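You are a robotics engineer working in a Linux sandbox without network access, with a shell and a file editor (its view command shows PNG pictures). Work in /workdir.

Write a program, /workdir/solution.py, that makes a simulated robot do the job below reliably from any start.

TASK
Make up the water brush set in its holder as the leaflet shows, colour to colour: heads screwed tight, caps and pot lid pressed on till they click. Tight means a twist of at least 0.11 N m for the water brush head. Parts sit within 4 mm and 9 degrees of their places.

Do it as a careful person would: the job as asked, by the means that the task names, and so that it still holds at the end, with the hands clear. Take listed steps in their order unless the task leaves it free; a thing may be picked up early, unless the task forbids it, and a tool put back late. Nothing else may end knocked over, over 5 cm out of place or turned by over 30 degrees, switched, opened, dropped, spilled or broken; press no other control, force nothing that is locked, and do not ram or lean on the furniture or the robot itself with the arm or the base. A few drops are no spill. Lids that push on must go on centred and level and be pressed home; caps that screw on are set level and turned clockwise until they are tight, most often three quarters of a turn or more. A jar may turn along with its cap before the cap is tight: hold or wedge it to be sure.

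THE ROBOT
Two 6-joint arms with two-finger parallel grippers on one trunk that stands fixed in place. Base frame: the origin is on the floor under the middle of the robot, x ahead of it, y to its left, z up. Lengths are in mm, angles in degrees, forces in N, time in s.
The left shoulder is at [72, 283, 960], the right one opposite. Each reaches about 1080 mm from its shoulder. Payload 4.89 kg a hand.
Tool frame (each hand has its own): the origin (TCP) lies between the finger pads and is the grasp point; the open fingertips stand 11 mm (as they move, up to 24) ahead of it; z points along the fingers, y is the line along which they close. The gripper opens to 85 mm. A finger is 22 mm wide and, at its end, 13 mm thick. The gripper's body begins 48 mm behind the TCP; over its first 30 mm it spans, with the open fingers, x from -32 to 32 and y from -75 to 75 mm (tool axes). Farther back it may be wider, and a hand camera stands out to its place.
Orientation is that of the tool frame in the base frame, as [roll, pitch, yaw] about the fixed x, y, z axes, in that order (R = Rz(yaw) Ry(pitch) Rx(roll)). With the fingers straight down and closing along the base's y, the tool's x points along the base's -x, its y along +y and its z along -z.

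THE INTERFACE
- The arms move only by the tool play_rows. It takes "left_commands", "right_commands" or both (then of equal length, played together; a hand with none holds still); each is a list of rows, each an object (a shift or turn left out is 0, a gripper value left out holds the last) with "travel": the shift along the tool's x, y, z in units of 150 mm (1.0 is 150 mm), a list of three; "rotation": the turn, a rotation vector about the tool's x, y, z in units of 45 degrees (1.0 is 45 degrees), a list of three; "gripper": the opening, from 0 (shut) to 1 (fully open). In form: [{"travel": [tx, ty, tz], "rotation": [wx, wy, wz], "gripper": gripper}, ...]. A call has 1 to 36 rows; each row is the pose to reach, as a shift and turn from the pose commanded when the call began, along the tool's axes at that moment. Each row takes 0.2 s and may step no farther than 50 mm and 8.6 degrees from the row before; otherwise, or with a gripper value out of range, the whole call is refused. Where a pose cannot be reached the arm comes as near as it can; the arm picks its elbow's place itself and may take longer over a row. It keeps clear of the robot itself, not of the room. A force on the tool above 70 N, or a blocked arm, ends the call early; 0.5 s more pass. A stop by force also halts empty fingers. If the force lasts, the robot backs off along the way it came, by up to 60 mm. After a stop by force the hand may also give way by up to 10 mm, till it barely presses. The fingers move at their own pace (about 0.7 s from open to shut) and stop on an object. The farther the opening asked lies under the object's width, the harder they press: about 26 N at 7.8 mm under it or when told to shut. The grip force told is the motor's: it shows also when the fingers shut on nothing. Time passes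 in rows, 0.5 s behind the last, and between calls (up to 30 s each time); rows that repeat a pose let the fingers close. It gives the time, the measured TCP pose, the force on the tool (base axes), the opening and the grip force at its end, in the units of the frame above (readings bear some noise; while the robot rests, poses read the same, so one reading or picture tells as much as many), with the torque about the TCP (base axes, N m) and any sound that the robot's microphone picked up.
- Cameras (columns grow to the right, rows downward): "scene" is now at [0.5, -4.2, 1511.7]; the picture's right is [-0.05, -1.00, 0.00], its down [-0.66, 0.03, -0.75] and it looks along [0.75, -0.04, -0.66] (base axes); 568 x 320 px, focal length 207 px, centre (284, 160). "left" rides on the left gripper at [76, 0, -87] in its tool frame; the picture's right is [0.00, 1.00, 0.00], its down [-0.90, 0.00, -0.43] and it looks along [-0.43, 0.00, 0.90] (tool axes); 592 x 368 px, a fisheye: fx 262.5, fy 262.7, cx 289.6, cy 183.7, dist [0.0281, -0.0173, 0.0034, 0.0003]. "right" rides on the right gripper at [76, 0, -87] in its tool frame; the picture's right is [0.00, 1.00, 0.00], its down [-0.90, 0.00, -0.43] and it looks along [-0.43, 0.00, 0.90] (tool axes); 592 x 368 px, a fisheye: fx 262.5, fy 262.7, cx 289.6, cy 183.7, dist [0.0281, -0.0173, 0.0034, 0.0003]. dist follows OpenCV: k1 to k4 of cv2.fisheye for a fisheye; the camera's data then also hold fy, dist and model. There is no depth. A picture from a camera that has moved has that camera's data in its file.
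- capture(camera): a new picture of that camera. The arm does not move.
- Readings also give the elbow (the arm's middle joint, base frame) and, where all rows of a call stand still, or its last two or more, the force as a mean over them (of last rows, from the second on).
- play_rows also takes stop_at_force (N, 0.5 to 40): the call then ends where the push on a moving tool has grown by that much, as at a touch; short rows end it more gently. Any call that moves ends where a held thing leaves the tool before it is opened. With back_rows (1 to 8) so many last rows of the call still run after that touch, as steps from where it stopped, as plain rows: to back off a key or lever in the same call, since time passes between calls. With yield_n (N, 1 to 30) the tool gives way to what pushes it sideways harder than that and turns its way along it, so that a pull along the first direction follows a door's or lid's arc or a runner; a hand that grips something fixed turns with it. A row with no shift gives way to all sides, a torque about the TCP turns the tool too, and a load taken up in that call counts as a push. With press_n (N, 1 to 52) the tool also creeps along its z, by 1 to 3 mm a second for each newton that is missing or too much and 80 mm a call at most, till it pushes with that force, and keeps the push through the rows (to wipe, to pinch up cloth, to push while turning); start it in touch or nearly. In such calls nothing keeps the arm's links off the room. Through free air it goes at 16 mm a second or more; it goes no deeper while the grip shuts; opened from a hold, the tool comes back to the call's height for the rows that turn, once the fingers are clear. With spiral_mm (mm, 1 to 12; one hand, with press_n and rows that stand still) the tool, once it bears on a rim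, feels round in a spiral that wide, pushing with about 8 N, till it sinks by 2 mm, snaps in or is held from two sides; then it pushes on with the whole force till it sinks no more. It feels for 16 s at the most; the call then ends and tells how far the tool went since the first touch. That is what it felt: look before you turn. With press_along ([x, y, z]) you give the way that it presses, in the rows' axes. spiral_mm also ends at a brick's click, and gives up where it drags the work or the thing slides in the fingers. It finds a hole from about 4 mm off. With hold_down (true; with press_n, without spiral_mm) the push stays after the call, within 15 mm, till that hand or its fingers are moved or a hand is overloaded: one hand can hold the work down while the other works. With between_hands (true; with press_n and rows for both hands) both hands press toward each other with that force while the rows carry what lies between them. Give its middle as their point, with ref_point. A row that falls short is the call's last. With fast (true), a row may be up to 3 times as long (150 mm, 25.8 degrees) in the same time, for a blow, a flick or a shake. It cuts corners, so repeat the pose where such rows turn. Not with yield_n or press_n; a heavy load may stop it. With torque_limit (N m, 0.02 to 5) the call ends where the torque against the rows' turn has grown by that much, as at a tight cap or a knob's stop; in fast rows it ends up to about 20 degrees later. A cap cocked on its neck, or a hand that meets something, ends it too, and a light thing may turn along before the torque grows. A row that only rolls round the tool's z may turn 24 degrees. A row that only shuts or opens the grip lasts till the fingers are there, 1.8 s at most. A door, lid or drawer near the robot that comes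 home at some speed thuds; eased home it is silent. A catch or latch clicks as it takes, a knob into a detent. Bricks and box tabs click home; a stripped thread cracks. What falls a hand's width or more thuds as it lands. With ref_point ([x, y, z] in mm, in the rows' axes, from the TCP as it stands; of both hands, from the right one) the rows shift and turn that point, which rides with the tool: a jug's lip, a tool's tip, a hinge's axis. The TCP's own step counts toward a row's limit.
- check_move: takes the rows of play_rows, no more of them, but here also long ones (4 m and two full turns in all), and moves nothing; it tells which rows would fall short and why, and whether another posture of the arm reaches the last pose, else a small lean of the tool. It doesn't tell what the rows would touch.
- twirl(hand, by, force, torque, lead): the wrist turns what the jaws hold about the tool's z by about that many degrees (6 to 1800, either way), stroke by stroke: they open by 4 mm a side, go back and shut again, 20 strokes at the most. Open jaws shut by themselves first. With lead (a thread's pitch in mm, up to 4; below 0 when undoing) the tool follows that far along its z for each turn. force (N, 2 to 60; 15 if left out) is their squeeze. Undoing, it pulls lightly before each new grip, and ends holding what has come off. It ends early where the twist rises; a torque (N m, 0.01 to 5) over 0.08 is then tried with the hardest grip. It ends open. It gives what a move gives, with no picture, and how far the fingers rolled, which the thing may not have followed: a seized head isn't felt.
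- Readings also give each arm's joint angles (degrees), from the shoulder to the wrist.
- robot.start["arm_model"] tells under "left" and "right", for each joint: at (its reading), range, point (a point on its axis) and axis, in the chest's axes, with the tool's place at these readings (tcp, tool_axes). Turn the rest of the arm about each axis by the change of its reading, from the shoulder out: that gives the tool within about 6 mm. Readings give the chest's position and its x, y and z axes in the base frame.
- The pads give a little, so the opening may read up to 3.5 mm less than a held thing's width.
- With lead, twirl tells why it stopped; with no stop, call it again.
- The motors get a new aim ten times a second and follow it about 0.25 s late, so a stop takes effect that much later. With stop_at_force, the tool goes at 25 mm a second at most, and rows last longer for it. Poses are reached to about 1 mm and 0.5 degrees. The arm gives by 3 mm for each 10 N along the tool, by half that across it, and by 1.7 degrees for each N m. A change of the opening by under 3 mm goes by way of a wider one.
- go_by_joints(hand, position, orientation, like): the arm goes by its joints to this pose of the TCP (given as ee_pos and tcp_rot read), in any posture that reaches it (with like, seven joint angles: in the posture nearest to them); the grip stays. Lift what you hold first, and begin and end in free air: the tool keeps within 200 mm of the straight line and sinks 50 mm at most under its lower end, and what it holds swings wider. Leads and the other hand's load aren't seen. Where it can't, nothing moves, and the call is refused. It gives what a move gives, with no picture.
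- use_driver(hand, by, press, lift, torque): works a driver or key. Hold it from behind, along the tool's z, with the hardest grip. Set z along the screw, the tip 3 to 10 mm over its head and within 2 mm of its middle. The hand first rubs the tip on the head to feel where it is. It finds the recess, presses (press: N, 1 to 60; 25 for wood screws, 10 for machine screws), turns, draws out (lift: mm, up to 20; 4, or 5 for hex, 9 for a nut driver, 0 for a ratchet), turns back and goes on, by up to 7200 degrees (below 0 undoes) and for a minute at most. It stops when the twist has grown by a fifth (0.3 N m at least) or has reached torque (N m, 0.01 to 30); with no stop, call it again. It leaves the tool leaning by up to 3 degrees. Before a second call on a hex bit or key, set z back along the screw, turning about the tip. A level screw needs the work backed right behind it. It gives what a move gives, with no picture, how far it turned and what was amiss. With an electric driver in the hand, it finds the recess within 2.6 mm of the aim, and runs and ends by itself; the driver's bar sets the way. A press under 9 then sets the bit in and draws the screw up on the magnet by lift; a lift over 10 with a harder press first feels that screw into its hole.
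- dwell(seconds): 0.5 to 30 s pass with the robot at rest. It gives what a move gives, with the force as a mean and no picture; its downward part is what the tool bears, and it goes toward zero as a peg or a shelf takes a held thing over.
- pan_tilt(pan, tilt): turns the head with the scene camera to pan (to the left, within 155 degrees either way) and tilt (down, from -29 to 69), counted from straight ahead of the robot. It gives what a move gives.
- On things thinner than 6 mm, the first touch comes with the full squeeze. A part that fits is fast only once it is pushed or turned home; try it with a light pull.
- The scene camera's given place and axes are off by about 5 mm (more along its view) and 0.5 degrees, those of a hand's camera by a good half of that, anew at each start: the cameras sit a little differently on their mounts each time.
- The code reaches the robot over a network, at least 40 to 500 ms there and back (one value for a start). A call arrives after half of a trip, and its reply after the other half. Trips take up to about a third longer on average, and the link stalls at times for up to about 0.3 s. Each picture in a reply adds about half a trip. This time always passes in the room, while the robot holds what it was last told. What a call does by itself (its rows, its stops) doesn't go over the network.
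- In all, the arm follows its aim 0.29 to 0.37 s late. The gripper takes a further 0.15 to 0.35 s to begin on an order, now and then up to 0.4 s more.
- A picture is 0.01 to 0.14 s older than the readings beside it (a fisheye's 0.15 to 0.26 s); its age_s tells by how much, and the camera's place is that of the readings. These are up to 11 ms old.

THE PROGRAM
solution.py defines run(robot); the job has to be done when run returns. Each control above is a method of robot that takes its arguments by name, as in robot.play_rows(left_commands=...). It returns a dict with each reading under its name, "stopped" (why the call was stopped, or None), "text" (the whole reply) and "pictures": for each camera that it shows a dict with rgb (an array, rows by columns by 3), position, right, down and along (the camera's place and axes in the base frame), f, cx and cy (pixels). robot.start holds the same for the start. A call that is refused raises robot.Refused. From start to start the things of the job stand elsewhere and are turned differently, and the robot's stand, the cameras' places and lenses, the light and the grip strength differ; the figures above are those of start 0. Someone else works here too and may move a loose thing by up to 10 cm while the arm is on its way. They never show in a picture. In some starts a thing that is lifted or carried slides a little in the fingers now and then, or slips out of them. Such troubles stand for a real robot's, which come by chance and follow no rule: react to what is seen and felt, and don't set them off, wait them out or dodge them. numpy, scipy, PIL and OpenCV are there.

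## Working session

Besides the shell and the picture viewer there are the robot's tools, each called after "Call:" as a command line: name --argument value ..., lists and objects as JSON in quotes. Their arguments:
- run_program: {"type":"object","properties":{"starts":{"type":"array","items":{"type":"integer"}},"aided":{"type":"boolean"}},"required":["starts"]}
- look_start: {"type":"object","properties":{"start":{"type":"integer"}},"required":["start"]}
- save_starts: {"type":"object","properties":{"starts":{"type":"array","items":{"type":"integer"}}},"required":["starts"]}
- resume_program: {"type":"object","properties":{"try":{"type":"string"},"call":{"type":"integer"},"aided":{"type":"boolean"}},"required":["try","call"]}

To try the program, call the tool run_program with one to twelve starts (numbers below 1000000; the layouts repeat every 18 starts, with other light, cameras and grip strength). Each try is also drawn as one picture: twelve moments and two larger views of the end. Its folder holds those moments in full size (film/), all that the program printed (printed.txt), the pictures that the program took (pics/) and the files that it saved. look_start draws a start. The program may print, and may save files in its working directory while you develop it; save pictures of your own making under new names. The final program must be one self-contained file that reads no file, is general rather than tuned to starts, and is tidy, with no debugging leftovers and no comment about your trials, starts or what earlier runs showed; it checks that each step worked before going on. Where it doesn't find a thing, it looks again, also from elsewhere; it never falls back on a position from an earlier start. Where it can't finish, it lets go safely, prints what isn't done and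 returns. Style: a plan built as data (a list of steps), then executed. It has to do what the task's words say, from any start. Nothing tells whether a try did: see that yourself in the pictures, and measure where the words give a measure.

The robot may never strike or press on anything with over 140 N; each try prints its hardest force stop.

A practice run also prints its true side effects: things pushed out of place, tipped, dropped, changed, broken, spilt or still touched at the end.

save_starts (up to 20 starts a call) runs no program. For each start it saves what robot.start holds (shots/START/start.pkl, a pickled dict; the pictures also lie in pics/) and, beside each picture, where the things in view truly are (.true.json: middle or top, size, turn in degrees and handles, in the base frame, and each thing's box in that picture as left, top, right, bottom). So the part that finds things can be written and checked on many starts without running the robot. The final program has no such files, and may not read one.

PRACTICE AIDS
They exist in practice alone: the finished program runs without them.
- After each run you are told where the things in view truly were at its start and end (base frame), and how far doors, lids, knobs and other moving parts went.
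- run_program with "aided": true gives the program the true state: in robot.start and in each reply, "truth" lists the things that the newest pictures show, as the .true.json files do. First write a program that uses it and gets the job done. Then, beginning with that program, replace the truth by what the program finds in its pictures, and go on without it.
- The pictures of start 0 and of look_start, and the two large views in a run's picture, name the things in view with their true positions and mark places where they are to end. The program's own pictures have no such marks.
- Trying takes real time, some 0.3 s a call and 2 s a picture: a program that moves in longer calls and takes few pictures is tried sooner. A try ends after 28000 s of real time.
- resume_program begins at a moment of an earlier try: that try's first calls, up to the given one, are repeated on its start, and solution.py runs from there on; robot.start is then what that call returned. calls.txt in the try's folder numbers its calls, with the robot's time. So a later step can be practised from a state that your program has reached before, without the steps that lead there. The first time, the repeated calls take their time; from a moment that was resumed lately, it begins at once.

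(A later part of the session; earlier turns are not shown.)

View /workdir/pics/t.png

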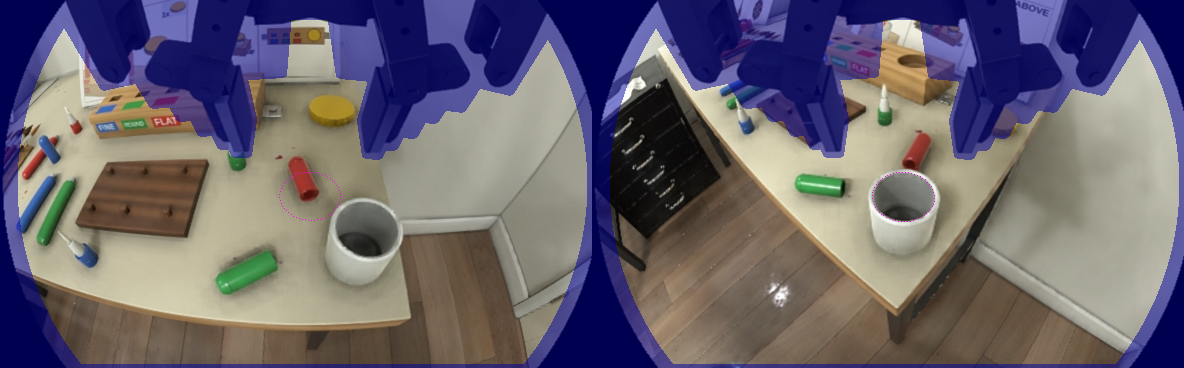

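```bash
cd /workdir && wc -l src/*.py && cat src/a_core.py src/b_shapes.py
```

```text
  257 src/a_core.py
   97 src/b_shapes.py
  200 src/c_vision.py
  259 src/d_find.py
  199 src/e_bench.py
  254 src/f_handle.py
  280 src/g_steps.py
   93 src/h_dev.py
 1639 total
"""Makes up the water brush set: barrels, heads, caps, pot and lid, in the leaflet's order.

Lengths are in mm, angles in degrees, forces in N and torques in N m. A pose is a 4 x 4 matrix.
A part's own z runs from its foot to its top.
"""
from dataclasses import dataclass
from functools import cached_property, lru_cache
from itertools import product

import cv2
import numpy as np
from scipy import ndimage
from scipy.spatial.distance import cdist
from scipy.spatial.transform import Rotation


class Setback(Exception):
    """A step did not work; it may work after a fresh look."""


# ---------------------------------------------------------------- geometry

X, Y, Z = np.eye(3)
DOWN = np.diag([-1.0, 1.0, -1.0])


def vec(*values):
    return np.array(values, float)


def unit(v):
    return v / np.maximum(np.linalg.norm(v, axis=-1, keepdims=True), 1e-9)


def turn(axis_angle):
    return cv2.Rodrigues(np.radians(axis_angle))[0]


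def turn_of(rotation):
    return Rotation.from_matrix(rotation).as_rotvec(degrees=True)


def pose(position=(0, 0, 0), rotation=np.eye(3)):
    matrix = np.eye(4)
    matrix[:3, :3], matrix[:3, 3] = rotation, position
    return matrix


def inverse(p):
    return pose(-p[:3, :3].T @ p[:3, 3], p[:3, :3].T)


def carry(p, points):
    """The points of a frame at pose p, in the outer frame."""
    return np.asarray(points, float) @ p[:3, :3].T + p[:3, 3]


def shifted(p, offset):
    return pose(p[:3, 3] + offset, p[:3, :3])


def swung(p, centre, angle):
    """Pose p turned about the vertical through centre."""
    rotation = turn(angle * Z)
    return pose(centre - rotation @ centre, rotation) @ p


def bearing(v):
    return np.degrees(np.arctan2(v[1], v[0]))


def tilt(p):
    """How far a pose's z is from pointing straight up."""
    return np.degrees(np.arccos(np.clip(p[2, 2], -1, 1)))


def toward(heading):
    return vec(np.cos(np.radians(heading)), np.sin(np.radians(heading)), 0)


def attitude(heading, lean, camera_up=False):
    """Fingers down, then leant to point towards heading; they close on a level line."""
    return turn(heading * Z) @ turn(-lean * Y) @ DOWN @ turn(180.0 * camera_up * Z)


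def lean_and_twist(rotation):
    axis = np.cross(-Z, rotation[:, 2])
    lean = unit(axis) * np.degrees(np.arctan2(np.linalg.norm(axis), -rotation[2, 2]))
    return lean, bearing((turn(-lean) @ rotation @ DOWN)[:, 0])


def box_corners(low, high):
    return np.array(list(product(*zip(low, high))), float)


# ---------------------------------------------------------------- the hands

FULL_GAP = 85.0
PAD_HALF_WIDTH = 11.0
PALM_BOX = ((-19, -38, -98), (19, 38, -60))
BODY_BOXES = [((-32, -38, -98), (32, 38, -48)), ((-38, -38, -200), (38, 38, -98)),
              ((-56, -19, -121), (-30, 19, -80)), ((38, -13, -124), (97, 13, -80)),
              ((-62, -62, -305), (62, 62, -200))]


def fingertip(gap):
    """How far the fingertips stand ahead of the TCP at this opening."""
    return np.sqrt(57.15 ** 2 - (gap / 2 - 6) ** 2) - 33


def finger_boxes(gap):
    """Both fingers as boxes (low corner, high corner) in the tool frame."""
    half, tip = gap / 2, fingertip(gap)
    finger = [((-11, half, tip - 38), (11, half + 7, tip)),
              ((-10, half + 7, tip - 38), (10, half + 13, tip - 6)),
              ((-10, half + 13, tip - 38), (10, half + 19, tip - 17)),
              ((-10, half + 19, tip - 38), (10, half + 25, tip - 28)),
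              ((-13, half, tip - 56), (13, half + 16, tip - 36)),
              ((-11, half + 16, tip - 56), (11, half + 33, tip - 38)),
              ((-19, min(half, 8), -80), (19, half + 14, tip - 56)),
              ((-13, 60, -92), (13, 76, -34))]
    return finger + [((low[0], -high[1], low[2]), (high[0], -low[1], high[2])) for low, high in finger]


@lru_cache(None)
def hand_skin(gap):
    """Points all over the hand's surface, closer together near the fingertips."""
    points = []
    for low, high in finger_boxes(gap) + BODY_BOXES:
        pitch = 4.0 if high[2] > -33 else 9.0 if high[2] > -150 else 30.0
        grid = np.array(list(product(*(np.linspace(a, b, int((b - a) / pitch) + 2)
                                       for a, b in zip(low, high)))))
        points.append(grid[(np.isclose(grid, low) | np.isclose(grid, high)).any(1)])
    return np.vstack(points)


def pinch(point, heading, lean, width, camera_up=False):
    """The tool pose that puts the lowest edge of the pads on either side of point."""
    corner = attitude(heading, lean) @ vec(PAD_HALF_WIDTH, 0, fingertip(width))
    return pose(point - corner, attitude(heading, lean, camera_up))


class Arm:
    """One arm: its readings, its reach and its moves."""

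    MAX_ROWS, ROW_TURN = 36, 7.5
    MAX_ROLL, ELBOW_SPARE, WRIST_SPARE = 168.0, 8.0, 25.0

    def __init__(self, robot, name):
        self.robot, self.name, self.reply = robot, name, robot.start
        self.sounds = ""
        model = robot.start["arm_model"][name]
        chest = vec(*robot.start["chest position"])
        point, axis = np.array(model["point"]) + chest, np.array(model["axis"])
        tcp, across = model["tcp"] + chest, axis[1]
        wrist = point[5] + (tcp - point[5]) @ axis[5] * axis[5]
        self.root = vec(*point[0, :2], point[1, 2])
        self.sideways = (wrist - point[0]) @ across
        self.hand_length = np.linalg.norm(tcp - wrist)
        self.wrist_length = np.linalg.norm(wrist - point[5])
        self.span = sum(np.linalg.norm(np.cross(point[b] - point[a], across))
                        for a, b in ((1, 3), (3, 4)))
        self.rest = pose(self.root + vec(500, 0, 40), DOWN)

    def reading(self, what):
        return self.reply[f"{self.name}_{what}"]

    @property
    def pose(self):
        rotation = Rotation.from_euler("xyz", self.reading("tcp_rot"), degrees=True)
        return pose(self.reading("ee_pos"), rotation.as_matrix())

    @property
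    def gap(self):
        return self.reading("finger_gap")

    def posture(self, p):
        """The arm's bearing, its spare reach, its wrist's bend and its roll at tool pose p."""
        wrist = p[:3, 3] - self.hand_length * p[:3, 2] - self.root
        angle = bearing(wrist) - np.degrees(np.arcsin(self.sideways / np.hypot(*wrist[:2])))
        link = np.cross(p[:3, 2], toward(angle + 90))
        bend = np.degrees(np.arcsin(min(np.linalg.norm(link), 1)))
        link = unit(link)
        joint = wrist - self.wrist_length * link
        spare = self.span - np.hypot(joint @ toward(angle), joint[2])
        roll = np.degrees(np.arctan2(np.cross(p[:3, 0], link) @ p[:3, 2], -link @ p[:3, 0]))
        return angle, spare, bend, roll

    def reaches(self, *poses):
        return all(spare > self.ELBOW_SPARE and bend > self.WRIST_SPARE and abs(roll) < self.MAX_ROLL
                   for _, spare, bend, roll in map(self.posture, poses))

    def within_reach(self, p, spare=ELBOW_SPARE / 2):
        """Pose p, drawn in towards the shoulder as far as needed."""
        for _ in range(200):
            if self.posture(p)[1] > spare:
                break
            p = shifted(p, -2 * toward(bearing(p[:3, 3] - self.root)))
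        return p

    def line(self, start, goal, step):
        """Poses from start to goal, rolling the way that the wrist's range allows."""
        (lean0, twist0), (lean1, twist1) = lean_and_twist(start[:3, :3]), lean_and_twist(goal[:3, :3])
        before, after = self.posture(start), self.posture(goal)
        wanted = after[0] - before[0] - after[3] + before[3]
        twist = wanted + (twist1 - twist0 - wanted + 180) % 360 - 180
        travel = goal[:3, 3] - start[:3, 3]
        swing = np.linalg.norm(lean1 - lean0) + abs(twist)
        count = int(max(np.linalg.norm(travel) / step, swing / self.ROW_TURN)) + 1
        paces = np.ones(count) if count < 3 else np.r_[0.5, np.ones(count - 1), 0.5]
        return [pose(start[:3, 3] + t * travel,
                     turn(lean0 + t * (lean1 - lean0)) @ turn((twist0 + t * twist) * Z) @ DOWN)
                for t in np.cumsum(paces) / paces.sum()]

    def note(self, reply):
        """Keeps a reply's readings. Tells whether the call ended at a limit that was set for it."""
        self.reply = reply
        self.sounds += f" {reply.get('heard', '')}"
        if reply["stopped"] and "asked" not in reply["stopped"]:
            raise Setback(f"the {self.name} arm {reply['stopped']}")
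        return bool(reply["stopped"])

    def play(self, poses, gap=None, **limits):
        """Runs through the poses. Tells whether one of the limits ended the move."""
        for first in range(0, len(poses), self.MAX_ROWS):
            here = inverse(self.pose)
            rows = [{"travel": (step[:3, 3] / 150).tolist(), "rotation": (turn_of(step[:3, :3]) / 45).tolist()}
                    for step in (here @ p for p in poses[first:first + self.MAX_ROWS])]
            if gap is not None:
                rows[0]["gripper"] = gap / FULL_GAP
            if self.note(self.robot.play_rows(**{f"{self.name}_commands": rows}, **limits)):
                return True
        return False

    def move(self, goal, step=40.0, settle=0):
        self.play(self.line(self.pose, goal, step) + [goal] * settle)

    def rise(self, height, settle=0):
        self.move(self.within_reach(shifted(self.pose, height * Z)), 15.0, settle)

    def trim(self, goal, point, tolerance=0.3):
        """Repeats a small move until this point of the tool frame is where goal puts it."""
        for _ in range(4):
            miss = carry(self.pose, point) - carry(goal, point)
            if np.linalg.norm(miss * (1, 1, 0.6)) < tolerance:
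                return
            self.move(goal, step=10.0)

    def feel(self, goal, force, step):
        """Moves towards goal until something pushes back. Tells whether something did."""
        return self.play(self.line(self.pose, goal, step), stop_at_force=force)

    def grip(self, gap):
        self.note(self.robot.play_rows(**{f"{self.name}_commands": [{"gripper": min(gap / FULL_GAP, 1.0)}] * 2}))

    def wait(self):
        self.note(self.robot.dwell(seconds=0.5))


# ---------------------------------------------------------------- the things of the set

COLOURS = ("blue", "green", "red")

# Mixes of red, green and blue in which a surface stands out from all that may lie behind it.
CONTRAST = {"blue": vec(-0.5, -0.5, 1), "green": vec(-1, 1.3, -0.3), "red": vec(0.8, -1.3, 0.5),
            "yellow": vec(0.3, 0.7, -1), "white": vec(-1, -1, 2.3), "dark": vec(-0.5, -0.5, -0.5)}
SPOKES = np.array([toward(heading)[:2] for heading in range(5, 360, 10)])


def solid(profile, core=(0, 0), centre=(0, 0)):
    """Points on a convex body: circles (height, radius) drawn out round a core rectangle."""
    return np.vstack([np.c_[radius * SPOKES + np.sign(SPOKES) * core + centre, np.full(len(SPOKES), height)]
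                      for height, radius in profile])


@dataclass(frozen=True, eq=False)
class Kind:
    """The shape of a part: a body in the part's colour and, on some, a pale tip or a wide open end."""
    name: str
    width: float
    depth: float
    body: np.ndarray
    tip: np.ndarray = None
    open_end: float = None

    @property
    def solids(self):
        return [self.body] if self.tip is None else [self.body, self.tip]

    @cached_property
    def skin(self):
        """Points all along the surface."""
        rings = np.vstack(self.solids).reshape(-1, len(SPOKES), 3)[:, ::3]
        return np.vstack([np.linspace(a, b, int((b - a)[0, 2] / 4) + 2).reshape(-1, 3) for a, b in zip(rings, rings[1:])])

    @property
    def body_length(self):
        return self.body[:, 2].max()

    @property
    def length(self):
        return self.solids[-1][:, 2].max()


BARREL = Kind("barrel", 17.0, 12.0, solid([(0, 1.5), (3, 4), (74, 4), (78, 1.5)], core=(2, 4.5)),
              solid([(78, 4.5), (86, 4.5)]))
HEAD = Kind("head", 15.3, 15.3, solid([(0, 7.6), (15, 7.6)]), solid([(15, 5.5), (47, 3)]))
CAP = Kind("cap", 15.3, 15.3, solid([(0, 7.65), (35, 7.65), (39, 6.6), (41, 4.5)]))
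POT = Kind("pot", 44.0, 44.0, solid([(0, 22), (42, 22)]), open_end=42)
LID = Kind("lid", 50.6, 50.6, solid([(0, 25.5), (10, 25.5), (11, 24.5)]), open_end=0)
POT_MOUTH = solid([(42, 19.1)])
UPRIGHT, LEANING, LYING, INVERTED = 12.0, 50.0, 115.0, 165.0  # the tilts that part one way to rest from the next

# The holder's frame lies in its top, in the middle socket; x points away from the labels.
HOLDER_HEIGHT, SOCKET_DEPTH = 36.0, 28.0
SOCKETS = [vec(0, y, -SOCKET_DEPTH) for y in (45, 0, -45)]
RECESS = vec(-2.1, -109.7, -14)
LABELS = [solid([(0, 0)], core=(8, 15), centre=(-24.5, socket[1])) for socket in SOCKETS]
HOLES = [solid([(0, 0)], core=(6.6, 9.2), centre=socket[:2]) for socket in SOCKETS] + \
        [solid([(0, 22.8)], centre=RECESS[:2])]
RECESS_MIDDLE = box_corners(RECESS - (12, 12, 0), RECESS + (12, 12, 0))
HOLDER_SOLIDS = [box_corners((-38.5, -148, -36), (30, 72, 0)), box_corners((-16, -171, -36), (8, 95, -27))]
LEAFLET_FOOT, LEAFLET_SLOPE = 38.0, 0.36

BOARD_TOP = 8.0
BOARD = box_corners((-40, -62.5, 0), (40, 62.5, BOARD_TOP))
PEGS = [solid([(15, 3)], centre=at) for at in product((-22.5, 22.5), (-44, 0, 44))]


@dataclass(eq=False)
class Part:
    kind: Kind
    colour: str
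    pose: np.ndarray = None
    placed: bool = False
    fast: bool = False

    def __str__(self):
        return f"{self.colour} {self.kind.name}"

    @property
    def middle(self):
        return carry(self.pose, self.kind.body_length / 2 * Z)

    def patches(self, where):
        """What marks the part out in a picture when it has this pose, as (convex body, contrast) pairs."""
        if self.kind is POT and tilt(where) < 2 * UPRIGHT:
            return [(POT_MOUTH, "dark")]
        sunk = SOCKET_DEPTH if self.kind is BARREL and self.placed else 0
        return [(np.maximum(self.kind.body, (-np.inf, -np.inf, sunk)), self.colour)]

    @property
    def solids(self):
        return [carry(self.pose, points) for points in self.kind.solids]
```

```bash
cd /workdir && cat src/c_vision.py src/d_find.py
```

```text
# ---------------------------------------------------------------- pictures

CAMERA_MOUNT = pose((76.3, 0, -86.5), turn(-25.5 * Y) @ turn(90 * Z))
BATCH = 30000


def disc(radius):
    return cv2.getStructuringElement(cv2.MORPH_ELLIPSE, (2 * radius + 1,) * 2)


def rounded_out(tint):
    """The tint with the hollows of its small blobs filled, as where a tip hides a collar."""
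    filled = tint.copy()
    for blob in cv2.findContours(np.uint8(tint > 0.4), cv2.RETR_EXTERNAL, cv2.CHAIN_APPROX_SIMPLE)[0]:
        hull = cv2.convexHull(blob)
        if 20 < cv2.contourArea(hull) < 1200:
            cv2.fillConvexPoly(filled, hull, 1)
    return filled


class Camera:
    """A hand's camera. Its mount is measured on the holder."""

    def __init__(self):
        self.mount = CAMERA_MOUNT


class View:
    """A picture from a hand's camera, with the hand's pose."""

    def __init__(self, camera, picture, tool, gap):
        self.camera, self.lens, self.tool = camera, picture, tool
        self.rgb = cv2.GaussianBlur(picture["rgb"].astype(np.float32), (0, 0), 0.6)
        self.clear = self.unobstructed(gap)
        self.shade = {colour: np.float16(rounded_out(tint)) for colour, tint in self.tints().items()}

    @property
    def pose(self):
        return self.tool @ self.camera.mount

    def tints(self):
        """For each colour of the set, how clearly each pixel has it, from 0 to 1."""
        shown = self.rgb[self.clear > 0]
        white = np.median(shown[shown.sum(1) >= np.median(shown.sum(1))], 0) + 1
        balanced = self.rgb * white.mean() / white
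        red, green, blue = np.moveaxis(balanced / (balanced.sum(2, keepdims=True) + 20), 2, 0)
        excess = {"blue": blue - np.maximum(red, green) - 0.05, "green": green - np.maximum(red, blue) - 0.02,
                  "red": red - 1.7 * green + 0.7 * np.minimum(blue, red) - 0.17,
                  "yellow": np.minimum(red, green) - blue - 0.18}
        return {colour: np.clip(amount / 0.1, 0, 1) for colour, amount in excess.items()}

    def unobstructed(self, gap):
        """A mask of the pixels that show neither the hand nor the rim of the lens."""
        mask = np.zeros(self.rgb.shape[:2], np.uint8)
        cv2.circle(mask, (int(self.lens["cx"]), int(self.lens["cy"])), int(1.1 * self.lens["f"]), 1, -1)
        mask[[0, -1]] = 0
        for box in finger_boxes(gap) + [PALM_BOX]:
            corners = self.project(carry(self.tool, box_corners(*box)))
            cv2.fillConvexPoly(mask, cv2.convexHull(corners.round().astype(np.int32)), 0)
        return cv2.erode(mask, disc(3)).astype(np.float32)

    def compare_with_table(self, table_points):
        """Adds layers that tell how much lighter than the table a pixel is, how much whiter and how unlike it."""
        pixels = self.project(table_points)
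        shown = sample(self.rgb, pixels)[sample(self.clear, pixels) > 0.5]
        ratio = np.log((self.rgb + 12) / (np.median(shown if len(shown) > 200 else self.rgb.reshape(-1, 3), 0) + 12))
        light = ratio.mean(2)
        cast = np.linalg.norm(ratio - light[..., None], axis=2)
        foreign = np.clip(np.maximum(cast / 0.08 - 1, -light / 0.3 - 2.7), 0, 1)
        white = np.clip(ratio @ CONTRAST["blue"] / 0.06 - 0.5, 0, 1)
        self.shade.update(light=np.float16(light), foreign=np.float16(foreign), white=np.float16(white))

    def project(self, points):
        x, y, z = np.moveaxis(carry(inverse(self.pose), points), -1, 0)
        radius = np.hypot(x, y) + 1e-9
        angle = np.minimum(np.arctan2(radius, z), 1.5)
        scale = angle * np.polyval([*self.lens["dist"][::-1], 1], angle ** 2) / radius
        return np.stack([self.lens["f"] * scale * x + self.lens["cx"],
                         self.lens["fy"] * scale * y + self.lens["cy"]], -1)

    def ray(self, pixel):
        lens = self.lens
        matrix = np.array([[lens["f"], 0, lens["cx"]], [0, lens["fy"], lens["cy"]], [0, 0, 1]])
        flat = cv2.fisheye.undistortPoints(vec([pixel]), matrix, vec(*lens["dist"]))
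        return self.pose[:3, :3] @ np.r_[flat.ravel(), 1]


def sample(image, pixels):
    """The image's values at these pixels; 0 outside of it."""
    flat = pixels.reshape(-1, 2).astype(np.float32)
    padded = np.resize(flat, (len(flat) // 512 + 1, 512, 2))
    values = cv2.remap(image, padded, None, cv2.INTER_LINEAR)
    return values.reshape(-1, *image.shape[2:])[:len(flat)].reshape(pixels.shape[:-1] + image.shape[2:])


def consensus(views, colours, points):
    """How far the views that see these points agree that they have these colours; near views count more."""
    flat = points.reshape(-1, 3)
    total, weights = np.zeros((len(flat), len(colours)), np.float32), np.full((len(flat), 1), 2e-6, np.float32)
    for view in views:
        layers = np.dstack([view.shade[colour] for colour in colours]).astype(np.float32)
        for batch in (slice(first, first + BATCH) for first in range(0, len(flat), BATCH)):
            pixels = view.project(flat[batch])
            weight = (sample(view.clear, pixels) / ((flat[batch] - view.pose[:3, 3]) ** 2).sum(1))[:, None]
            total[batch] += weight * sample(layers, pixels)
            weights[batch] += weight
    total /= weights
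    return total.reshape(*points.shape[:-1], -1)


def outline(view, points):
    """Points along a convex body's outline, their pixels, and the outward normals there."""
    local = carry(inverse(view.pose), points)
    if local[:, 2].min() < 20:
        return None
    hull = cv2.convexHull(np.float32(1000 * local[:, :2] / local[:, 2:]), returnPoints=False).ravel()
    corners = points[np.r_[hull, hull[0]]]
    run = np.r_[0, np.cumsum(np.linalg.norm(np.diff(view.project(corners), axis=0), axis=1))]
    marks = np.linspace(0, run[-1], int(np.clip(run[-1] / 3, 16, 100)), endpoint=False) + 0.1
    at, ahead = (np.stack([np.interp(marks + lead, run, c) for c in corners.T], 1) for lead in (0, 0.05))
    pixels = view.project(at)
    tangents = unit(view.project(ahead) - pixels)
    return at, pixels, tangents[:, ::-1] * (1, -1)


def find_edges(view, points, contrast, reach):
    """Looks for a body's outline within reach pixels of where it is expected.

    Gives the outline points in plain view, how their pixels move outward per mm, and how far
    out the edge lies (NaN where there is none)."""
    traced = outline(view, points)
    if traced is None:
        return np.empty((0, 3)), np.empty((0, 3)), np.empty(0)
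    at, pixels, normals = traced
    steps = np.arange(-reach - 2.5, reach + 2.6, 0.5)
    lines = pixels[:, None] + normals[:, None] * steps[:, None]
    rgb, steps = sample(view.rgb, lines), steps[1:-1]
    change = rgb[:, :-2] - rgb[:, 2:]
    fall = change @ CONTRAST[contrast]
    window = (fall * (1 - 0.04 * np.abs(steps)))[:, 4:-4].argmax(1)[:, None] + np.arange(9)
    fall, change = np.take_along_axis(fall, window, 1), np.take_along_axis(change, window[..., None], 1)
    mass = (change * change[:, 2:7].sum(1, keepdims=True)).sum(2)
    mass = np.maximum(mass - 0.5 * mass.max(1, keepdims=True), 0) + 1e-6
    miss = (mass * steps[window]).sum(1) / mass.sum(1)
    miss[fall[:, 4] < np.maximum(6, 0.9 * fall.max(1))] = np.nan
    slope = ((view.project(at[:, None] + 0.1 * np.eye(3)) - pixels[:, None]) * normals[:, None]).sum(2) / 0.1
    visible = sample(view.clear, lines[:, 4:-4]).min(1) > 0.5
    return at[visible], slope[visible], miss[visible]


FREE, SLIDING = (8, 8, 8, 8, 8, 8), (8, 8, 0.01, 0.01, 0.01, 8)


def screw(twist, centre):
    """The motion that turns by twist[3:] about centre and shifts by twist[:3]."""
    rotation = turn(twist[3:])
    return pose(centre - rotation @ centre + twist[:3], rotation)


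def leverage(points, slope, centre):
    return np.c_[slope, np.radians(np.cross(points - centre, slope))]


def fit(patches, where, views, play, axes=np.eye(3), cameras=(), reaches=(7, 5, 4, 3, 2, 2)):
    """Moves a thing until the outlines of its patches lie on the edges in the views.

    play holds how far it may be expected to shift along and turn about the axes. The mounts of
    the cameras that are listed are adjusted too. Gives the pose and the share of the outlines
    that matches, or None for the share if too little of them is in view."""
    sizes = [6] * (1 + len(cameras)) + [len({contrast for _, contrast in patches})]
    swell_of = {contrast: sum(sizes[:-1]) + i for i, contrast in enumerate(sorted({c for _, c in patches}))}
    stiffness = 1 / np.r_[play, [4, 4, 4, 0.6, 0.6, 0.6] * len(cameras), [0.15] * sizes[-1]] ** 2
    total, middle = np.zeros(sum(sizes)), np.vstack([points for points, _ in patches]).mean(0)
    for reach in reaches:
        centre, rows, misses = carry(where, middle), [], []
        for view, (points, contrast) in product(views, patches):
            at, slope, miss = find_edges(view, carry(where, points), contrast, reach)
            row = np.zeros((len(at), len(total)))
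            row[:, :6] = leverage(at @ axes, slope @ axes, centre @ axes)
            if view.camera in cameras:
                first = 6 + 6 * cameras.index(view.camera)
                row[:, first:first + 6] = -leverage(carry(inverse(view.pose), at), slope @ view.pose[:3, :3], 0)
            row[:, swell_of[contrast]] = 1
            rows.append(row)
            misses.append(miss - total[swell_of[contrast]])
        rows, misses = np.vstack(rows), np.concatenate(misses)
        if len(misses) < 6:
            return where, None
        seen = np.isfinite(misses)
        rows, gaps, step = rows[seen], misses[seen], np.zeros(len(total))
        for scale in (reach / 2, reach / 3, reach / 4):
            weighted = rows.T / (1 + ((gaps - rows @ step) / scale) ** 2)
            step = np.linalg.solve(weighted @ rows + np.diag(stiffness), weighted @ gaps - stiffness * total)
        total += step
        where = screw(np.r_[axes @ step[:3], axes @ step[3:6]], centre) @ where
        for i, camera in enumerate(cameras):
            camera.mount = camera.mount @ screw(step[6 + 6 * i:12 + 6 * i], np.zeros(3))
    return where, np.exp(-(gaps - rows @ step) ** 2).sum() / len(misses)


# ---------------------------------------------------------------- finding things

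@dataclass
class Holder:
    pose: np.ndarray
    colours: tuple

    @property
    def patches(self):
        return list(zip(LABELS, self.colours)) + [(hole, "dark") for hole in HOLES]


def spot_holder(view):
    """Finds the row of three labels; their spacing tells how far away it is."""
    middles = np.array([label.mean(0) for label in LABELS])
    on_label = [(x, y, 0) for x, y in product((-4, 4), (-10, 0, 10))]
    beside = [(0, -22.5, 0), (0, 22.5, 0), (14, -10, 0), (14, 10, 0), (-13, 0, 0)]
    probes = (middles - middles[1])[:, None] + (on_label + beside)
    tints = np.dstack([view.tints()[colour] for colour in COLOURS])
    blobs = [cv2.connectedComponentsWithStats(np.uint8(tint > 0.5)) for tint in cv2.split(tints)]
    rays = [view.ray(centre) for _, _, stats, centres in blobs
            for centre in centres[1:][stats[1:, cv2.CC_STAT_AREA] > 25]]
    spots = np.array([view.pose[:3, 3] - ray * drop / min(ray[2], -0.1)
                      for ray in rays for drop in np.geomspace(170, 520, 45)])
    best_score, holder = 0.5, None
    for rotation in (turn(yaw * Z) for yaw in range(-40, 41, 5) if rays):
        seen = sample(tints, view.project(spots[:, None, None] + probes @ rotation.T))
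        inside, outside = seen[:, :, :len(on_label)].mean(2), seen[:, :, len(on_label):].max(3).mean((1, 2))
        order = inside.argmax(2)
        scores = (inside.max(2).mean(1) - outside) * (np.sort(order) == (0, 1, 2)).all(1)
        best = scores.argmax()
        if scores[best] > best_score:
            best_score = scores[best]
            holder = Holder(pose(spots[best], rotation) @ pose(-middles[1]), tuple(COLOURS[i] for i in order[best]))
    if holder:
        holder.pose, match = fit(holder.patches, holder.pose, [view], (20, 20, 20, 0.01, 0.01, 5))
        if match and match > 0.5:
            return holder
    return None


def calibrate(holder, views):
    """Measures the holder's pose and the cameras' mounts together."""
    cameras = list(dict.fromkeys(view.camera for view in views))
    holder.pose, match = fit(holder.patches, holder.pose, views, (10, 10, 10, 0.01, 0.01, 3),
                             cameras=cameras, reaches=(9, 8, 6, 4, 3, 2, 2, 2))
    return match


def along(axis, middle, kind):
    """The pose of a part whose body has this middle and this axis, its wide side level."""
    side = unit(np.cross(axis, Z)) if abs(axis[2]) < 0.99 else Y
    return pose(middle - axis * kind.body_length / 2, np.c_[np.cross(side, axis), side, axis])


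def tip_shows(kind, where, views):
    """From -1 to 1: how much less yellow than its sides the place of the part's pale tip is."""
    heights = np.linspace(kind.body_length + 3, (kind.body_length + kind.length) / 2 + 2, 4)
    middle, total, weights = carry(where, heights[:, None] * Z), 0, 1e-12
    for view in views:
        sight = middle[0] - view.pose[:3, 3]
        side = np.cross(where[:3, 2], unit(sight))
        pixels = view.project(middle + unit(side) * vec(0, -7, 7)[:, None, None])
        on, left, right = np.log(sample(view.rgb, pixels) + 12) @ CONTRAST["blue"]
        weight = sample(view.clear, pixels).min() * (side @ side) ** 2 / (sight @ sight)
        total, weights = total + weight * np.clip(10 * on - 5 * (left + right), -1, 1).mean(), weights + weight
    return total / weights


def open_end_shows(kind, where, views):
    """From -1 to 1: how far the part's open end is darker within its rim, and its other end plain."""
    total, weights = 0, 1e-12
    for view, (height, way) in product(views, ((0, -1), (kind.length, 1))):
        rings = carry(where, solid([(height, kind.width / 2 - inset) for inset in (1.5, 5, 7)]))
        pixels, sight = view.project(rings), view.pose[:3, 3] - rings.mean(0)
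        rim, *within = np.log(sample(view.rgb, pixels).sum(1) + 36).reshape(3, -1).mean(1)
        weight = sample(view.clear, pixels).min() * max(way * where[:3, 2] @ unit(sight) - 0.1, 0) / (sight @ sight)
        total += weight * np.clip((rim - np.mean(within)) / 0.08 - 1.5, -1, 1) * (1 if height == kind.open_end else -1)
        weights += weight
    return total / weights


def nearest_views(views, point, count=7):
    showing = [view for view in views if sample(view.clear, view.project(point[None]))[0] > 0.5]
    return sorted(showing, key=lambda view: np.linalg.norm(view.pose[:3, 3] - point))[:count]


def peaks(scores, points, apart, least, count=3):
    """Index pairs (shape, point) of the best scores, at points that lie apart."""
    found = []
    while len(found) < count and scores.size and scores.max() > least:
        found.append(np.unravel_index(scores.argmax(), scores.shape))
        scores = np.where(np.linalg.norm(points - points[found[-1][1]], axis=1) < apart, least, scores)
    return found


def resting(kind, where, support):
    """The pose nearest to where at which the part stands or lies flat on a support of this height."""
    middle, axis = carry(where, kind.body_length / 2 * Z), where[:3, 2]
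    if axis[2] > 0.7 or axis[2] < -0.7 and kind.open_end is not None:
        return along(np.sign(axis[2]) * Z, vec(*middle[:2], support + kind.body_length / 2), kind)
    return along(unit(axis * (1, 1, 0)), vec(*middle[:2], support + kind.depth / 2), kind)


class Survey:
    """What a set of views tells about the table top round the holder."""

    PITCH, LOW, HIGH = 3.0, vec(-270, -360, 0), vec(120, 420, 78)
    LAYERS = COLOURS + ("yellow", "white")
    AXES = [Z] + [turn(yaw * Z) @ turn(dip * Y) @ X
                  for yaw in range(0, 180, 12) for dip in (0, -20, 20, -45, 45, -68, 68)]
    FAIR_MATCH, GOOD_MATCH = 0.4, 0.65

    def __init__(self, holder, views):
        self.views, self.holder = views, holder
        apron = carry(holder.pose, [(x, y, -HOLDER_HEIGHT) for x in range(-180, -40, 5) for y in range(-220, 220, 5)])
        for view in views:
            view.compare_with_table(apron)
        self.origin = carry(holder.pose, -HOLDER_HEIGHT * Z) + self.LOW
        self.cubes = self.grid(self.PITCH, np.arange(0, self.HIGH[2], self.PITCH))
        self.agreed = dict(zip(self.LAYERS, np.moveaxis(consensus(views, self.LAYERS, self.cubes), -1, 0)))
        for colour in self.LAYERS:
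            self.erase(colour, holder.pose, HOLDER_SOLIDS[0])
        self.board = self.locate_board()

    def grid(self, pitch, heights):
        steps = [np.arange(0, span, pitch) for span in (self.HIGH - self.LOW)[:2]]
        return np.float32(self.origin) + np.stack(np.meshgrid(*map(np.float32, (*steps, heights)), indexing="ij"), -1)

    def level(self, layer, height, pitch):
        """The points of a level grid, and the views' consensus on a layer there."""
        points = self.grid(pitch, [height])[:, :, 0]
        return points, consensus(self.views, [layer], points)[..., 0]

    def erase(self, colour, where, body):
        cells = np.nonzero(self.agreed[colour] > 0.1)
        local = carry(inverse(where), self.cubes[cells])
        self.agreed[colour][cells] *= ((local < body.min(0) - 2) | (local > body.max(0) + 2)).any(1)

    def take_out(self, part, where=None):
        """Keeps a part's colour from being taken for another part's."""
        self.erase(part.colour, part.pose if where is None else where, part.kind.body)

    def colour_at(self, colour, points):
        cells = np.moveaxis(np.int32((points - self.origin) / self.PITCH + 0.5), -1, 0)
        flat = np.ravel_multi_index(tuple(cells), self.cubes.shape[:3], mode="clip")
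        return self.agreed[colour].flat[flat] * (points[..., 2] > self.origin[2])

    def support_under(self, point):
        """The height of the table, the peg board or the holder, whichever lies under the point."""
        for where, box in ((self.holder.pose, RECESS_MIDDLE), (self.holder.pose, HOLDER_SOLIDS[0]), (self.board, BOARD)):
            if where is not None:
                local = carry(inverse(where), point)
                if ((local > box.min(0)) & (local < box.max(0)))[:2].all():
                    return where[2, 3] + box[:, 2].max()
        return self.origin[2]

    def colour_guesses(self, kind, colour):
        """Rival poses for each likely place: one with colour inside of the body and none around it."""
        smooth = ndimage.uniform_filter(self.agreed[colour], 3) * (self.cubes[..., 2] > self.origin[2] + 5)
        middles = self.cubes[(smooth > 0.2) & (smooth > 0.93 * ndimage.maximum_filter(smooth, 5))]
        length, radius, spokes = kind.body_length, kind.width / 2, solid([(0, 1)])[::6]
        heights = np.linspace(4, length - 4, int(length / 20) + 2)[:, None, None] * Z
        axes, scores = [Z] if kind is HEAD else self.AXES, []
        for axis in axes:
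            inside, around, ends = (
                self.colour_at(colour, middles[:, None, None] + carry(along(axis, 0, kind), probes)).mean(1)
                for probes in (heights + (radius - 4) * spokes, heights + (radius + 6) * spokes,
                               vec([-5 * Z, (length + 5) * Z])))
            scores.append(inside.mean(1) - 0.4 * around.mean(1) - 0.2 * around.max(1) - 0.2 * ends.mean(1))
        for axis, middle in peaks(np.array(scores), middles, max(14, length / 2), 0.05, count=12):
            axis, middle = axes[axis], middles[middle]
            if kind is HEAD:
                views = nearest_views(self.views, middle)
                lying = [along(toward(heading), middle, kind) for heading in range(0, 360, 12)]
                yield [along(Z, middle, kind), max(lying, key=lambda p: tip_shows(kind, p, views))]
            else:
                yield [along(way, middle, kind) for way in (axis, -axis) if way[2] > -0.9 or kind is LID]

    def pot_guesses(self):
        """Rival poses for each white blob of the pot's size before the leaflet, and for the recess."""
        blobs = ndimage.uniform_filter(self.agreed["white"], 11)
        blobs -= ndimage.uniform_filter(self.agreed["white"], (23, 23, 11))
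        blobs *= self.cubes[..., 0] < self.holder.pose[0, 3] + LEAFLET_FOOT
        spots = []
        for layer in (round((base + POT.length / 2) / self.PITCH) for base in (0, HOLDER_HEIGHT)):
            points = self.cubes[:, :, layer].reshape(-1, 3)
            spots += [points[best] for _, best in peaks(blobs[:, :, layer].reshape(1, -1), points, 30, 0.1)]
        for spot in spots + [carry(self.holder.pose, RECESS)]:
            if DEBUG: print('   blob', spot)  #DEV
            standing, _ = fit([(POT.body, "white")], pose((*spot[:2], self.support_under(spot))),
                              nearest_views(self.views, spot) or self.views, SLIDING, reaches=(14, 10, 7))
            middle = carry(standing, POT.length / 2 * Z)
            if DEBUG: print('   -> ', middle)  #DEV
            yield [along(axis, middle, POT) for axis in (Z, -Z, *map(toward, range(0, 360, 30)))]

    def rate(self, part, where, match, views):
        """How well a fitted pose explains the views."""
        kind, score = part.kind, match or 0
        if kind.tip is not None:
            score *= 0.8 + 0.3 * tip_shows(kind, where, views) + 0.15 * (kind is HEAD) * where[2, 2]
        if kind.open_end is not None:
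            score *= 0.8 + 0.3 * open_end_shows(kind, where, views)
        probes = solid([(height, kind.depth / 2 - 3) for height in np.linspace(3, kind.body_length - 3, 6)])
        return score * min(self.colour_at(part.colour, carry(where, probes)).mean() / 0.35, 1)

    def locate(self, part):
        """The pose at which the part matches the views best, or None. Flat on its support is likeliest."""
        kind, best = part.kind, (self.FAIR_MATCH, None)
        for rivals in self.pot_guesses() if kind is POT else self.colour_guesses(kind, part.colour):
            middle = carry(rivals[0], kind.body_length / 2 * Z)
            views = nearest_views(self.views, middle)
            for guess in rivals if len(views) > 1 else []:
                free, free_match = fit(part.patches(guess), guess, views, FREE)
                flat = resting(kind, free, self.support_under(carry(free, kind.body_length / 2 * Z)))
                flat, flat_match = fit(part.patches(flat), flat, views, SLIDING, reaches=(4, 3, 2, 2))
                if DEBUG: print('     ', part, free[:3, 3], free[:3, 2], round(self.rate(part, free, free_match, views), 2), round(self.rate(part, flat, flat_match, views), 2))  #DEV
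                best = max(best, (self.rate(part, free, free_match, views) - 0.15, free),
                           (self.rate(part, flat, flat_match, views), flat), key=lambda rival: rival[0])
            if best[0] > self.GOOD_MATCH:
                break
        self.score = best[0]  #DEV
        if best[1] is not None:
            self.take_out(part, best[1])
        return best[1]

    def locate_board(self):
        """The peg board is a dark oblong with a lighter surround."""
        points, light = self.level("light", BOARD_TOP, self.PITCH)
        offsets = self.PITCH * np.moveaxis(np.mgrid[-30:31, -30:31, 0:1], 0, -1)[:, :, 0]
        turns, scores = [turn(yaw * Z) for yaw in range(-90, 90, 6)], []
        for rotation in turns:
            beyond = (np.abs(offsets @ rotation) - BOARD.max(0))[..., :2].max(2)
            inside, around = beyond < -2, np.abs(beyond - 6) < 4
            scores.append(cv2.filter2D(np.clip(light + 1, 0, 1), -1, around / around.sum() - inside / inside.sum(),
                                       borderType=cv2.BORDER_CONSTANT).ravel())
        points = points.reshape(-1, 3)
        for rotation, middle in peaks(np.array(scores), points, 40, 0.3):
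            guess = pose(points[middle] - BOARD_TOP * Z, turns[rotation])
            where, match = fit([(BOARD, "dark")], guess, self.views, SLIDING)
            if match and match > self.FAIR_MATCH:
                return where
        return None

    def strangers(self, known):
        """The points covered by each larger thing on the table that is not among the known solids."""
        points, foreign = self.level("foreign", 14, self.PITCH)
        explained = np.zeros(foreign.shape, np.uint8)
        for body in known:
            cv2.fillConvexPoly(explained, cv2.convexHull(np.int32((body - self.origin)[:, 1::-1] / self.PITCH)), 1)
        mask = np.uint8(foreign > 0.55) & (1 - cv2.dilate(explained, disc(3)))
        mask[points[..., 0] > self.holder.pose[0, 3] + 30] = 0
        solid_part = cv2.dilate(cv2.morphologyEx(mask, cv2.MORPH_OPEN, disc(3)), disc(18))
        count, labels, stats, _ = cv2.connectedComponentsWithStats(cv2.dilate(mask & solid_part, disc(4)))
        inland = (stats[:, cv2.CC_STAT_TOP] > 0) & (stats[:, cv2.CC_STAT_LEFT] > 0)
        blobs = [points[(labels == i) & (mask > 0)] for i in range(1, count) if inland[i]]
        return [blob for blob in blobs if len(blob) * self.PITCH ** 2 > 700]
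```

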